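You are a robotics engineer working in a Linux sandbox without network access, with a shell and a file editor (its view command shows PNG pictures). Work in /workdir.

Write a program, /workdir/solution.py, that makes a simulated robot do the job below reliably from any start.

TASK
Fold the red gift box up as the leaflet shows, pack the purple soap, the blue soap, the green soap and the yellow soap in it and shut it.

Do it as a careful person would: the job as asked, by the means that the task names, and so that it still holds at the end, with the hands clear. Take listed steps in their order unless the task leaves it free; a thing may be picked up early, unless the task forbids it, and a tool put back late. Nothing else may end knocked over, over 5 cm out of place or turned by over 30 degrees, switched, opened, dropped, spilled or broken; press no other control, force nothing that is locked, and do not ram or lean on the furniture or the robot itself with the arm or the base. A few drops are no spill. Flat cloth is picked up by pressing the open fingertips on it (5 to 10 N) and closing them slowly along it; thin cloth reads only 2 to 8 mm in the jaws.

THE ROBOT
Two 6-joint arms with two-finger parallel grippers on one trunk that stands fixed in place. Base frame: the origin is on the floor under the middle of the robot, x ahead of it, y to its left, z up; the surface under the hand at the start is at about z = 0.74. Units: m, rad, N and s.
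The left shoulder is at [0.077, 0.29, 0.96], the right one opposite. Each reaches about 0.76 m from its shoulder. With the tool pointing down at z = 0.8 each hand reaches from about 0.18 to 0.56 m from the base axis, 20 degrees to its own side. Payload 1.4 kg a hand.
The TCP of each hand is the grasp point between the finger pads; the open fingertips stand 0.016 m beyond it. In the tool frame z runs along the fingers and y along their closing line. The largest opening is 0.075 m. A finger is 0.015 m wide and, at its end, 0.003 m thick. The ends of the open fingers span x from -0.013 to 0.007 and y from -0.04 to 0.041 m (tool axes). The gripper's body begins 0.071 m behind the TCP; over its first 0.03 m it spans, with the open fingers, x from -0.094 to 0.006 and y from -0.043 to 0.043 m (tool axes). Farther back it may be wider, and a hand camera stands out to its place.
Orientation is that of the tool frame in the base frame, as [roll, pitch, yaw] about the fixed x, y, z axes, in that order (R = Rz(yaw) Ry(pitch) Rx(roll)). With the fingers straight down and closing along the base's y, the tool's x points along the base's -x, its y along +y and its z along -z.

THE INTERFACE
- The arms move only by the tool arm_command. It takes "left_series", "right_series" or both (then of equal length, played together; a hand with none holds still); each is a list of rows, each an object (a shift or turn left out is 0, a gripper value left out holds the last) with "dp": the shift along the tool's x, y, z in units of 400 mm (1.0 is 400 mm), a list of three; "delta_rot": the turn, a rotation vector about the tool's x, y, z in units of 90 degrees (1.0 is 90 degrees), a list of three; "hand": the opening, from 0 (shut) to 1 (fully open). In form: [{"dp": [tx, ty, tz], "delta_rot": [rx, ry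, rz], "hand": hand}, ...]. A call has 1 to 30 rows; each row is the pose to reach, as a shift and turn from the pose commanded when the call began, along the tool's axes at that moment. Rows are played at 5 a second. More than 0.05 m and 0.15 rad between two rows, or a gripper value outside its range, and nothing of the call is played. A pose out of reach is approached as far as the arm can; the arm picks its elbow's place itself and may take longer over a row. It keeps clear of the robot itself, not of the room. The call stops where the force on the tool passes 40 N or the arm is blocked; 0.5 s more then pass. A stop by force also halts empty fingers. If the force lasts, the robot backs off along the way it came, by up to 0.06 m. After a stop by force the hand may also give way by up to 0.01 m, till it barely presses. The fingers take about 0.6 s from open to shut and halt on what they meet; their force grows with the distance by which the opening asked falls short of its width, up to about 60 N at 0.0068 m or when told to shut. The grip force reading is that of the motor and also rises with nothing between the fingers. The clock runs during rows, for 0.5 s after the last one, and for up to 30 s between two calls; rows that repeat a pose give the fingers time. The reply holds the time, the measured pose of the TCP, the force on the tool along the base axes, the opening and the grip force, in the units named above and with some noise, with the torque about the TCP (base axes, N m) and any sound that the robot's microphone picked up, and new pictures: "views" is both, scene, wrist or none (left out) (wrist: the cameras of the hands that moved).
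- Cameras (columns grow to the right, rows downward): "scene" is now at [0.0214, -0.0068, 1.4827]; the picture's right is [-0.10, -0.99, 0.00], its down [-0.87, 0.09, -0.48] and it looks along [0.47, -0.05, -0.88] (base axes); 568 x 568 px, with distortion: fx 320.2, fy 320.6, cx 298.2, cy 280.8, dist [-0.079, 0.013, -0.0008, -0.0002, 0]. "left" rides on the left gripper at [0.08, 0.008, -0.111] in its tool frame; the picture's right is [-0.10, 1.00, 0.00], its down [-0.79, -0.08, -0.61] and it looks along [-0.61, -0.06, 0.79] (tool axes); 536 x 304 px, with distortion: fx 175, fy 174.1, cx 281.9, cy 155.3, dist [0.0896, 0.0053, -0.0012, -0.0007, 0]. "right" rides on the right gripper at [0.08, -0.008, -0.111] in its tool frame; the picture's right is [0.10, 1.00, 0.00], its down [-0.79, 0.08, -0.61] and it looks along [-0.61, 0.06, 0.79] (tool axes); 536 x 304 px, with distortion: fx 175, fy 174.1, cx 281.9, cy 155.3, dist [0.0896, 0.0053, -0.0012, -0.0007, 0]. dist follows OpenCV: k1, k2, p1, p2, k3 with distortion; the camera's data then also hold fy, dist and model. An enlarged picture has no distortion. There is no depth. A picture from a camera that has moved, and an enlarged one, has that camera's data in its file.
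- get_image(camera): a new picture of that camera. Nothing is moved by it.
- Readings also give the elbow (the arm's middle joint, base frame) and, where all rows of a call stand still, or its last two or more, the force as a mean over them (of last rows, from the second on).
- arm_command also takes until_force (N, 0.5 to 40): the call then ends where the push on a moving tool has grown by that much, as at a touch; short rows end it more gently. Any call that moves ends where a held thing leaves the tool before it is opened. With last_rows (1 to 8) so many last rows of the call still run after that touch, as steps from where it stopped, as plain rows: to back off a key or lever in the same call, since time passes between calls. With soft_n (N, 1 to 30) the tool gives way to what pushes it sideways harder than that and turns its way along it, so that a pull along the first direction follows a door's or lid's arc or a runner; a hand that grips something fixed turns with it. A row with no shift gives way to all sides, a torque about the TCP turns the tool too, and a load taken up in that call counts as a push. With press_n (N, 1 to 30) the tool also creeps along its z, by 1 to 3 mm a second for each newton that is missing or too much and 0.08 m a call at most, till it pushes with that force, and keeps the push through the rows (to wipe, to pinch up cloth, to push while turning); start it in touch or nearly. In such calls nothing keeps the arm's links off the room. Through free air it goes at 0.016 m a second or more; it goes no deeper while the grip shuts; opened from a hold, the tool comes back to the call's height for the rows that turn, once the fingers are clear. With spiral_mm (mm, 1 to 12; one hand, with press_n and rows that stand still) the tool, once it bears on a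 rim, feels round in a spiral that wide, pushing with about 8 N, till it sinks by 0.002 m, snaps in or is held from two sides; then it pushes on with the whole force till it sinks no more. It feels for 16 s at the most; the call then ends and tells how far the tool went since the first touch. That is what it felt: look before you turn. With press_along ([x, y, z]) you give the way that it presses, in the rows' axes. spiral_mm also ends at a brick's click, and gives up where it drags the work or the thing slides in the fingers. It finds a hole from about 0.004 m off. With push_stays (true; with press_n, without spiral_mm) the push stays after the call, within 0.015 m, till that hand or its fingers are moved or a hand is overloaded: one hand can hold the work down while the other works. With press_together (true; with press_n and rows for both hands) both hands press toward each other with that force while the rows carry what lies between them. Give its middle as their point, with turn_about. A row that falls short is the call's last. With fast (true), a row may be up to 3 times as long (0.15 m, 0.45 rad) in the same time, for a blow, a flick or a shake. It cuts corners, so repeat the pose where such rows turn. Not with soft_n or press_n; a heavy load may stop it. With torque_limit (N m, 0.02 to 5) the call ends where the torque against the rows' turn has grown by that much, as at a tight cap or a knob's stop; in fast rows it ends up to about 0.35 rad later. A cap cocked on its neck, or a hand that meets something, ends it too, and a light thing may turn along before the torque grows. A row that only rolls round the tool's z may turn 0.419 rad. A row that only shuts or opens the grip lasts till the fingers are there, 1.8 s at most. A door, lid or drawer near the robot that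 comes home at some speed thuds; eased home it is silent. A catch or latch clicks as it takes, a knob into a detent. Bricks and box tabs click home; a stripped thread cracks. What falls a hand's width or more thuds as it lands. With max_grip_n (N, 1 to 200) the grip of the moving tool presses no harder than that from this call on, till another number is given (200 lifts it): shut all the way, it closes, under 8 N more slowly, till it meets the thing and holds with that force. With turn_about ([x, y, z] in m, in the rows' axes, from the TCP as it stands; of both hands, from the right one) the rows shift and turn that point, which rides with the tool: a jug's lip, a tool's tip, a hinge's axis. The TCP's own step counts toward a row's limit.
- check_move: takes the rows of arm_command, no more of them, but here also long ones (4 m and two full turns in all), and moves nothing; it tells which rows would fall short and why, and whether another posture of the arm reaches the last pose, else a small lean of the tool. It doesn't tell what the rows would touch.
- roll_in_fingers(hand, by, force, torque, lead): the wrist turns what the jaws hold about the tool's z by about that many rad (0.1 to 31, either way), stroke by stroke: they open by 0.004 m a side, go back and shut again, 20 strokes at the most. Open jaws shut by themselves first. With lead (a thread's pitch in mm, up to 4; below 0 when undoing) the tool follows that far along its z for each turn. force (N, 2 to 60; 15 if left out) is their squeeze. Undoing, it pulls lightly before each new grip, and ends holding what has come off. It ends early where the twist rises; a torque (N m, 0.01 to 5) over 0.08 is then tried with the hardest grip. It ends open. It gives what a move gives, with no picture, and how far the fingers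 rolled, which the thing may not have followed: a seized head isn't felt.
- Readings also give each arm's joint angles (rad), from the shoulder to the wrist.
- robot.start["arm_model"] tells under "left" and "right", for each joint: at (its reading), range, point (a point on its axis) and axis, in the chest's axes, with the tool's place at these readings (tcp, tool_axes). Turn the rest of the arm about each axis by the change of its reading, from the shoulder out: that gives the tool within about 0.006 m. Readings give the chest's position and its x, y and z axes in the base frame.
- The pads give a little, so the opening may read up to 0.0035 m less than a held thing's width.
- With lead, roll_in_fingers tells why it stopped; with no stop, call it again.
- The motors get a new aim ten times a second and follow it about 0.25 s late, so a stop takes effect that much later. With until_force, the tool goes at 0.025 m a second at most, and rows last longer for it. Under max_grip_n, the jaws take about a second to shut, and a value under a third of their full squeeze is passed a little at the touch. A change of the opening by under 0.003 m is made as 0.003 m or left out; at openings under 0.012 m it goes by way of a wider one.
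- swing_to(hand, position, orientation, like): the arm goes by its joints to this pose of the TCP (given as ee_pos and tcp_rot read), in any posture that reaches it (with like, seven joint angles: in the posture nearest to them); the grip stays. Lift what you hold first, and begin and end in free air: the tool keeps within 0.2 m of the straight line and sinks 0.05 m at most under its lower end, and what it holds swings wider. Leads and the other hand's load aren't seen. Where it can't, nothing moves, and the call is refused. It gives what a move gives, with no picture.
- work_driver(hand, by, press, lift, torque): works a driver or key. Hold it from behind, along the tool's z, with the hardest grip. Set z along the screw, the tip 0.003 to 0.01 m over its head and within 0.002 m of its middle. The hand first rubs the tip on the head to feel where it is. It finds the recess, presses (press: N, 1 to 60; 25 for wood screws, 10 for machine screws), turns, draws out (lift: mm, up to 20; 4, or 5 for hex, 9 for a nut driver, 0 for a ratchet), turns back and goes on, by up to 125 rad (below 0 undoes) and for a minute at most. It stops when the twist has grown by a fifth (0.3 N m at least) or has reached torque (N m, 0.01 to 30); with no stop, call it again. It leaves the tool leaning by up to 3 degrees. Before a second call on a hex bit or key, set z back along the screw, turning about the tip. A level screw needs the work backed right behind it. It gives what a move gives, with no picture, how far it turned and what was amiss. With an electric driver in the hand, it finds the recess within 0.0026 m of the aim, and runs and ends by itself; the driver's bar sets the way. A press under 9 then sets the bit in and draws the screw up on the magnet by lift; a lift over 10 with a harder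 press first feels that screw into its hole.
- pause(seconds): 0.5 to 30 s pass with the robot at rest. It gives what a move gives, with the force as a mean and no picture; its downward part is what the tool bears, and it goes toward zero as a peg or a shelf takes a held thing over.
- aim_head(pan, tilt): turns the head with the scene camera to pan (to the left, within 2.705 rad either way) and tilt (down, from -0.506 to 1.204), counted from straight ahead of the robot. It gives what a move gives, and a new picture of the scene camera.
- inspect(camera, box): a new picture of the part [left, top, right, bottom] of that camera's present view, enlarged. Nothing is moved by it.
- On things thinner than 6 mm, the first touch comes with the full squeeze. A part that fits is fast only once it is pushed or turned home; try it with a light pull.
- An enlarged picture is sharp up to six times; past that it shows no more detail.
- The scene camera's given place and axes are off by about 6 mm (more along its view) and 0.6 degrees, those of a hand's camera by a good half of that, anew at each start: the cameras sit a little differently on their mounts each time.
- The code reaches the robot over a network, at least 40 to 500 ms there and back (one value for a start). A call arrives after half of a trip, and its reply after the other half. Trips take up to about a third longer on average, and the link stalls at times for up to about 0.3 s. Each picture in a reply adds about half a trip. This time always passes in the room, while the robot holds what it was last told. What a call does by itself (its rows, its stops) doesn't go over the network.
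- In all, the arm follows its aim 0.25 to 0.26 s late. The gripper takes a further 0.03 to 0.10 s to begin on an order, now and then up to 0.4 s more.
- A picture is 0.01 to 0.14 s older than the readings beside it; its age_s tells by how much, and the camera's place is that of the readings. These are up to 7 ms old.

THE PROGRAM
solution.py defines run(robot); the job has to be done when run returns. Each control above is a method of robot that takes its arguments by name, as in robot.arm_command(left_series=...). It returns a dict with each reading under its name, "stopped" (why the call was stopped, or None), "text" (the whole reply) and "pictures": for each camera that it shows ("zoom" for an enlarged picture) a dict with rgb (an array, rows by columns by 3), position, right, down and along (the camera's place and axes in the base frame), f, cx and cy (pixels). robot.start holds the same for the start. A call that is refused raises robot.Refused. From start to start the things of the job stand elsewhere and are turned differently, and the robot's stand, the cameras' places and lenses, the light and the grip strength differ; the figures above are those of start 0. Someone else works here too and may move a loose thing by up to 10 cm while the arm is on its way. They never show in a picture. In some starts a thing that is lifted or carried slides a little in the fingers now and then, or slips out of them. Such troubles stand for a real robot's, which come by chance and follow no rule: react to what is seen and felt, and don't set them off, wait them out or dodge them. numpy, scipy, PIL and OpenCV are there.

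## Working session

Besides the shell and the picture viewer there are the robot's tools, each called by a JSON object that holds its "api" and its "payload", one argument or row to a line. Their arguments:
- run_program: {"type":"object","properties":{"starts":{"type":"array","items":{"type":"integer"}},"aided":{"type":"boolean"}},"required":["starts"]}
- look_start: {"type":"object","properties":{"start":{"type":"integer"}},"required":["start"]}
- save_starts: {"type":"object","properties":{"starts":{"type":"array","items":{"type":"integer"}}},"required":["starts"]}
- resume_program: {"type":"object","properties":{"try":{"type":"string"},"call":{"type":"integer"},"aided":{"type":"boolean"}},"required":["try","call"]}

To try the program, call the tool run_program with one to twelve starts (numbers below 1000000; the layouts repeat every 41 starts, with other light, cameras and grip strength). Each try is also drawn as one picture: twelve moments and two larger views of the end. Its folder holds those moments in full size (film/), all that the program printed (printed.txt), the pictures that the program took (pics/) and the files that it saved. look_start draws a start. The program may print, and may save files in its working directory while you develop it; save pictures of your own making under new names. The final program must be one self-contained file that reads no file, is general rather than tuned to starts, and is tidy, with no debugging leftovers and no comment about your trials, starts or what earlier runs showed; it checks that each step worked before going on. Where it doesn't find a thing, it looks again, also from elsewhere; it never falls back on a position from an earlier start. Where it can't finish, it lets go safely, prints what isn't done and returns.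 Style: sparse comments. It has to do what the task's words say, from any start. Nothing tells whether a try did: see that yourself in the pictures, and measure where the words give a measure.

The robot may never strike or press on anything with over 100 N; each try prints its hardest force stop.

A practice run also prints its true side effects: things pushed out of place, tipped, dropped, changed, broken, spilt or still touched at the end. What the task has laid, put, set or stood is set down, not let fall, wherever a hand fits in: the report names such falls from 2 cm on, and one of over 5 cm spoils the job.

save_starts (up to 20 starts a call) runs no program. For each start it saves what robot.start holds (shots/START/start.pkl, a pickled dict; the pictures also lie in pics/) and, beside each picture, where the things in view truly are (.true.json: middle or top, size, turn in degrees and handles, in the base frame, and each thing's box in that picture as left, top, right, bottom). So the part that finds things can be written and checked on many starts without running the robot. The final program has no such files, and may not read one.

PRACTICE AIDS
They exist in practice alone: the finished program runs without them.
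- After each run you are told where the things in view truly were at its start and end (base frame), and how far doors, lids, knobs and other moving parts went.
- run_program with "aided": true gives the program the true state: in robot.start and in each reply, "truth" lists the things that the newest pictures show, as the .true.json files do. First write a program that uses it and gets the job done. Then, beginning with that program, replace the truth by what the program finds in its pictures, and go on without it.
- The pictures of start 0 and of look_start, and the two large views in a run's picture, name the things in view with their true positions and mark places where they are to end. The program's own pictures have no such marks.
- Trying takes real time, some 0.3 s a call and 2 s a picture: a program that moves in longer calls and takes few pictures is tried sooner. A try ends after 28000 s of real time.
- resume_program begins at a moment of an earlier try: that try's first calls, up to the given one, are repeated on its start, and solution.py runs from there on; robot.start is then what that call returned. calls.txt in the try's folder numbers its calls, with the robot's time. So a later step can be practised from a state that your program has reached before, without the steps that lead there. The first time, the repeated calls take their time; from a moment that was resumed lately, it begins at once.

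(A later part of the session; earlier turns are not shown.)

```bash
cd /workdir; ls; wc -l src/*; cat src/k_fold.py src/m_main.py
```

```text
__pycache__
dev
mk.py
old
pics
runs
shots
solution.py
src
start0
    95 src/a_math.py
   153 src/b_arm.py
    91 src/c_box.py
   111 src/d_room.py
   113 src/e_camera.py
   294 src/f_see.py
   171 src/g_rig.py
   557 src/h_strokes.py
   128 src/i_plan.py
   166 src/j_eyes.py
   276 src/k_fold.py
   331 src/l_soap.py
    96 src/m_main.py
  2582 total
class Stroke:
    """Plays one way of a path for each hand; the first hand leads. The readings tell how far its soft arm lags,
    and its force is adjusted to that."""

    def __init__(self, rig, place, *parts):
        self.rig, (self.hand, self.work, _) = rig, parts[0]
        self.helpers = [who for who, _, _ in parts[1:]]
        self.poses = {who: place @ path.poses[way] for who, path, way in parts}
        self.loads = {who: loads_at(place, path.loads[way]) for who, path, way in parts}
        self.openings = {who: path.openings for who, path, _ in parts}
        self.done, self.extra, self.grip = 1, np.zeros(3), 200

    def get_set(self):
        for who in self.helpers + [self.hand]:
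            if not self.rig.travel(who, self.poses[who][0], self.openings[who][0]):
                raise Stopped

    def miss(self, hand=None):
        return (self.poses[hand or self.hand][self.done - 1] - self.rig.where(hand or self.hand))[:3, 3]

    def advance(self, end):
        pushing = self.loads[self.hand].any(1)
        lasting = np.cumprod(pushing[self.done:end])[:, None]
        rows = {}
        for who in self.poses:
            poses, loads, openings = (v[who][self.done:end] for v in (self.poses, self.loads, self.openings))
            extra = self.extra * lasting * (1 if who == self.hand else -LEVEL)
            rows[who] = list(zip(self.rig.loaded(who, poses, loads[:, :3] + extra, loads[:, 3:]), openings))
        self.grip = self.work.grips.get(self.done, self.grip)
        if not self.rig.play(rows, max_grip_n=self.grip):
            raise Stopped
        self.done, self.extra = end, self.extra * lasting[-1]
        for who in self.helpers:
            if np.linalg.norm(self.miss(who)[:2]) > (0.012 if self.loads[who][end - 1, 2] else 0.03):
                raise Stopped
            self.bear(who)

    def bear(self, hand):
        """Lifts or lowers a hand a little that doesn't bear down as hard as it should."""
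        wanted = -self.loads[hand][self.done - 1, 2]
        excess = self.rig.reply[hand + "_force"][2] - wanted - 2
        if wanted > 3:
            self.rig.trim[hand] += UP * (excess - np.clip(excess, -2, 2)) / 4500

    def steer(self, tolerance):
        end, axes = self.done, self.work.steered[self.done]
        push = self.loads[self.hand][end - 1, :3] * axes
        for attempt in range(4):
            miss = self.miss() * axes
            if not push.any() and (np.linalg.norm(miss) > 0.018 or self.rig.reply[self.hand + "_force"][2] > 22):
                raise Stopped
            if push.any():
                self.extra += 0.8 * self.rig.force_for(self.hand, self.poses[self.hand][end - 1], miss)
                self.extra *= 8 / max(8, np.linalg.norm(self.extra))
            else:
                self.rig.trim[self.hand] = np.clip(self.rig.trim[self.hand] + 0.8 * miss, -0.015, 0.015)
            lag = miss @ unit(push) if push.any() else 2 * np.linalg.norm(miss)
            if attempt == 3 and lag > 0.014:
                raise Stopped
            if attempt == 3 or lag < tolerance:
                return
            self.done -= 1
            self.advance(end)

    def latch(self):
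        """The other hand bears down on the double wall, and the leading one then pinches its tabs into their slots."""
        rig, helper, opening, T = self.rig, self.helpers[0], self.rig.opening[self.hand], self.rig.aim(self.hand)

        def pinch():
            for height, slide in ((0, 0), (0.004, -0.009), (0.004, -0.009)):
                if not rig.clicks:
                    high, low = shifted(T, height * UP), shifted(T, slide * UP)
                    rig.play({self.hand: [(high, opening)] * 2 + [(high, opening - 0.0038)] * 4
                              + [(low, opening - 0.0038)] * 3 + [(low, opening)] * 3 + [T]})

        for across, force in ((0, 27), (-4, 30), (4, 30), (-8, 30), (0, 32), (8, 32)):
            if not rig.clicks:
                start = shifted(self.poses[helper][self.done], across * MM * rig.box.T[:3, 1])
                press(rig, helper, start, force, meanwhile=pinch)
        self.done += 2
        rig.travel(helper, self.poses[helper][self.done])

    def play(self, last=None):
        work, last = self.work, last or len(self.work.boxes)
        while self.done < last:
            self.advance(min(stop for stop in (*work.marks, *work.steered, *work.grips, last) if stop > self.done))
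            mark, miss = work.marks.get(self.done), self.miss()
            if (mark == "held" and np.linalg.norm(miss[:2]) > 0.016) or (mark == "press" and miss[2] > 0.011):
                raise Stopped
            if mark == "table":
                self.poses[self.hand] = shifted(self.poses[self.hand], -np.clip(miss[2], -0.008, 0.008) * UP)
            if mark == "press":
                self.bear(self.hand)
            if mark == "latch":
                self.latch()
            if self.done in work.steered:
                self.steer(0.002 if mark == "deepest" else 0.008)


def perform(rig, job, hand, way, helpers_way):
    """Plays a job with both hands, unless the box has moved by the time they are ready."""
    stroke = Stroke(rig, rig.box.place, (hand, job.work, way), (OTHER[hand], job.helper, helpers_way))
    rig.clicks = 0
    try:
        stroke.get_set()
        if box_still_there(rig):
            stroke.play()
            rig.box = rig.box.but(job.after)
    except Stopped:
        rig.back_off(hand, OTHER[hand])


def press(rig, hand, start, force, shift=0 * UP, friction=0.4, meanwhile=None):
    """Shut fingertips bear down on a thing, and draw it along the table if a shift is given."""
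    path, end = Path(np.zeros(1)), shifted(start, shift)

    def row(T, height=0, force=(0, 0, 0), **more):
        path.add(shifted(T, height * UP)[None], 0, None, force, **more)

    row(start, 0.022)
    row(start, 0.012)
    row(start, 0.005, steer=EVERY_WAY)
    row(start, 0, -0.4 * force * UP, mark="press", times=2)
    for share in (0.6, 0.8):
        row(start, 0, -share * force * UP)
    row(start, 0, -force * UP, mark="press", times=2)
    down = len(path.poses)
    if shift.any():
        pull = force * (friction * unit(shift) - UP)
        for i, T in enumerate(between(start, end, 0.012)):
            row(T, 0, pull, mark="press" if i % 4 == 3 else None)
        row(end, 0, pull, mark="deepest", steer=LEVEL)
    row(end, 0, -force * UP)
    for height in (0, 0.012, 0.022):
        row(end, height)
    stroke = Stroke(rig, np.eye(4), (hand, path.stack(), 0))
    try:
        stroke.get_set()
        stroke.play(down)
        if meanwhile:
            meanwhile()
        stroke.play()
    except Stopped:
        rig.back_off(hand)


def drag_blank(rig, goal):
    shift = goal[:3, 3] - rig.box.place[:3, 3]
    spots = rig.rng.uniform(-1, 1, (800, 1)) * 0.04 * unit(shift) + rig.box.point(0, 0, 3)
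    poses = resting(spots, leaning(rig.rng, len(spots), 45))
    options = []
    for hand in SIDE:
        merit = np.minimum(*(rig.merit(hand, shifted(poses, d), 0, touching=True) for d in (0 * shift, shift)))
        value = np.minimum(merit, 12) - lean_of(poses) / 8
        options.append((value.max(), hand, np.argmax(value)))
    _, hand, k = max(options)
    press(rig, hand, poses[k], 11, shift)
    rig.box = rig.box.but(T=goal @ HOME)


def ways_between(start, goal, bulge):
    """Ways for the box to slide, with the turn made evenly, earlier or later."""
    d = gap(start, goal)
    n = int(max((np.linalg.norm(d[:3]) + 2 * np.linalg.norm(bulge)) / 0.02, abs(d[5]) / 0.07)) + 4
    t = np.linspace(0, 1, n)
    return [pose(start[:3, 3] + np.outer(shift, d[:3]) + np.outer(np.sin(np.pi * t), bulge),
                 turn(np.outer(spin, d[3:])) @ start[:3, :3])
            for shift, spin in ((t, t), (t, t ** 3), (t ** 3, t), (t ** 0.4, t ** 4), (t ** 4, t ** 0.4))]


def way_for_box(room, box, goal, soaps):
    """The clearest of those ways and its clearance."""
    rim = rim_of(box.but(T=HOME))
    blocks = room.fixtures + ROBOT_BLOCKS[1:] + list(soaps)

    def clearance(way):
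        return min(0.015, distances(np.array([apply(T, rim) for T in way[1:]]), blocks).min(),
                   room.depth(way[1:, :3, 3]).min() - 0.065)

    ways = ways_between(box.place, goal, np.zeros(3))
    spare = list(map(clearance, ways))
    if max(spare) < 0.004 < clearance(ways[0][-2:]):
        for depth in (-0.035, 0.035, -0.07, 0.07):
            ways += ways_between(box.place, goal, depth * room.edge[:3, 0])
        spare += [min(0.008, clearance(way)) for way in ways[len(spare):]]
    return ways[np.argmax(spare)], max(spare)


def wall_grips(box):
    """Ways to take the box at HOME by an upright wall."""
    grips, likings = [], []
    flip, tilt, along = every((1, -1), TILTS, (-0.04, 0, 0.04))
    for name in ("side+", "side-", "front") if folded(box, "inner") else ("side+", "side-"):
        if 55 < box.angles[name] < 110:
            F = box.but(T=HOME).frames[name]
            R = frame(-F[:3, 0], flip[:, None] * F[:3, 1]) @ turn(tilt[:, None] * DEG * EY)
            height = 0.027 + 0.007 * np.abs(np.sin(tilt * DEG))
            grips.append(pose(apply(F, np.c_[height, along, 0 * along + 0.0034 * (name == "front")]), R))
            likings.append(-np.abs(tilt) / 15 - np.abs(along) * 20)
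    return np.concatenate(grips), np.concatenate(likings)


def tow_box(rig, goal):
    """Takes the box by a wall and slides it as far toward the goal as one hand can."""
    way = way_for_box(rig.room, rig.box, goal, rig.room.soap_blocks(rig.inside()))[0]
    grips, liking = wall_grips(rig.box)
    options = []
    for hand in SIDE:
        merit = rig.merit(hand, shifted(way[0] @ grips, 0.04 * UP), 0.03)
        for n, place in enumerate(way):
            box = rig.box.but(T=place @ HOME)
            merit = np.minimum(merit, rig.merit(hand, place @ grips, 0.025, box, False, rig.inside() if n else (), True) + 3)
            value = np.where(merit > 2, np.minimum(merit, 10) + liking + 40 * n / len(way), -99)
            options.append((value.max(), hand, np.argmax(value), n))
    value, hand, k, n = max(options)
    if value < -90 or n < 1:
        raise Failed("no hand can move the box")
    first, last = way[0] @ grips[k], way[n] @ grips[k]
    rig.travel(hand, shifted(first, 0.04 * UP), 0.025)
    if box_still_there(rig):
        rows = [shifted(first, 0.02 * UP), first, first] + [(first, 0)] * 3 + list(way[1:n + 1] @ grips[k])
        rows += [last] * 2 + [(last, 0.022)] * 3 + [shifted(last, 0.02 * UP), shifted(last, 0.045 * UP)]
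        if not rig.play({hand: rows}):
            rig.back_off(hand)
        rig.note(rig.box.but(T=way[n] @ HOME))
    rig.stand_aside(hand)


def move_box(rig, goal):
    lag = np.zeros(6)
    for attempt in range(4):
        (tow_box if can_turn(rig.box) else drag_blank)(rig, nudged(goal, lag))
        expected = rig.box.place
        see_box(rig)
        d = gap(rig.box.place, goal)
        if np.linalg.norm(d[:2]) < 0.012 and (abs(d[5]) < 4 * DEG or not can_turn(rig.box)):
            return
        lag = np.clip(gap(rig.box.place, expected) * [1, 1, 0, 0, 0, 0.2], -0.02, 0.02) * [1, 1, 0, 0, 0, 5]


def nominal_jobs():
    box, jobs = Box(HOME), {}
    for name, make in MAKERS.items():
        while not folded(box, name):
            jobs[name] = make(box, name, np.random.default_rng(0))
            box = box.but(jobs[name].after)
    return jobs


def plan_places(rig, jobs, free_order=False):
    """Goes through the jobs in thought, as if the soaps were not there. Gives for each job the box before it
    and the points that the box and the fingers will pass."""
    box, plan, names = rig.box, {}, list(jobs)
    while names:
        pair = [name for name in names[:1 + free_order] if name[:-1] == names[0][:-1]]
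        ways = {name: best_way(rig, jobs[name], box.place, thorough=True) for name in pair}
        name, passed = next((name for name in pair if ways[name][0] >= GOOD), None), []
        if name is None:
            value, place, name = -99, None, names[0]
            for first in pair:
                if value < GOOD:
                    order = sorted(names, key=lambda name: name != first)
                    option = find_place(rig, [jobs[name] for name in order], box)
                    if option[0] > value:
                        (value, place), name = option, first
            if place is not None:
                passed += [box.but(T=T @ HOME).footprint() for T in way_for_box(rig.room, box, place, ())[0]]
                box = box.but(T=place @ HOME)
                ways[name] = best_way(rig, jobs[name], place, thorough=True)
        job, (_, hand, way, helpers_way) = jobs[name], ways[name]
        for path, k in ((job.work, way), (job.helper, helpers_way)) if hand else ():
            passed.append(hand_spheres(box.place @ path.poses[k], path.openings).reshape(-1, 3))
        passed = np.concatenate(passed + [box.footprint()])
        plan[name], box = (box, passed[passed[:, 2] < TABLE + 0.04]), box.but(job.after)
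        names.remove(name)
    return plan
ENOUGH = {"side": 80, "front ear": 68, "front": 22, "back ear": 89, "wing": 88, "flap": 52, "back": 19}
MAKERS = {name: make for make, names in STAGES for name in names}


def folded(box, name, tries=0):
    angles = box.angles
    if name == "inner":
        return angles["front"] > 80 and angles["rim"] + angles["inner"] > 150
    if name == "lid":
        return angles["back"] + angles["lid"] >= 23 - 2 * min(tries, 3)
    if name == "shut":
        return angles["back"] > 80 and angles["back"] + angles["lid"] > 173
    return angles[name] >= ENOUGH[name.rstrip("+-")] - 3 * min(tries, 3)


def make_way(rig, plan, names):
    """Moves the soaps out of the way of these jobs."""
    if names != ["shut"]:
        later = np.concatenate([plan[name][1] for name in names[:-1]])
        clear_the_table(rig, plan[names[0]][1], later, plan["shut"][0].but(T=plan["back"][0].T))


def better_place(rig, jobs, planned, least):
    """A place to which the box can slide past the soaps, and where the first of these jobs scores at least so."""
    soaps = rig.room.soap_blocks(rig.inside())

    def better(place):
        return (place is not None and np.abs(gap(place, rig.box.place) * [1, 1, 0, 0, 0, 0.2]).max() > 0.012
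                and way_for_box(rig.room, rig.box, place, soaps)[1] >= 0.003
                and best_way(rig, jobs[0], place, soaps, True)[0] >= least)

    if better(planned):
        return planned
    place = find_place(rig, jobs, rig.box, soaps)[1]
    return place if better(place) else None


def get_ready(rig, name, jobs, plan, seed):
    """Moves the box, or else the soaps, if the job can't be done well as things stand. Returns the job."""
    ahead = list(plan)[list(plan).index(name):]
    for least in (GOOD, GOOD - 2, GOOD - 3, GOOD - 6, GOOD - 9, GOOD - 13):
        job = MAKERS[name](rig.box.but(T=HOME), name, np.random.default_rng(seed))
        coming = {**{name: jobs[name] for name in ahead}, name: job}
        if name == "shut" or not in_the_way(rig, rig.box.footprint(), 0.005):
            score = best_way(rig, job, rig.box.place, rig.room.soap_blocks(rig.inside()), True)[0]
            if score >= least:
                return job
            place = better_place(rig, list(coming.values()), plan[name][0].place, max(least - 1, score + 2))
            if place is not None:
                move_box(rig, place)
                continue
        plan.update(plan_places(rig, coming))
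        make_way(rig, plan, ahead)
    raise Failed(f"there is no way to fold the {name}")


def fold(rig, name, jobs, plan):
    tried = []
    while not folded(rig.box, name, len(tried)):
        if len(tried) == 9:
            raise Failed(f"the {name} does not stay folded")
        job = get_ready(rig, name, jobs, plan, len(tried))
        for R in tried:
            job.work.liking -= 2 * np.exp(-((job.work.attitudes() - R) ** 2).sum((1, 2)) / 0.3)
        _, hand, way, helpers_way = best_way(rig, job, rig.box.place, rig.room.soap_blocks(rig.inside()), True)
        earlier = {name: rig.box.angles[name] for name in job.after}
        if hand:
            perform(rig, job, hand, way, helpers_way)
        look(rig, earlier)
        if folded(rig.box, "inner") or (rig.clicks and rig.box.angles["front"] > 78):
            rig.box = rig.box.but(LATCHED)
        tried.append(job.work.attitudes()[way])


def do_the_job(rig):
    survey(rig)
    look(rig)
    for hand in SIDE:
        calibrate(rig, hand)
    jobs = nominal_jobs()
    plan = plan_places(rig, jobs, True)
    make_way(rig, plan, list(plan))
    for name in list(plan)[:-1]:
        fold(rig, name, jobs, plan)
    pack(rig)
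    fold(rig, "shut", jobs, plan)


def run(robot):
    rig = Rig(robot)
    try:
        do_the_job(rig)
        print("The box is folded, packed and shut.")
    except (Failed, robot.Refused) as trouble:
        print(f"Not done: {trouble}.")
        rig.back_off(*SIDE)
```

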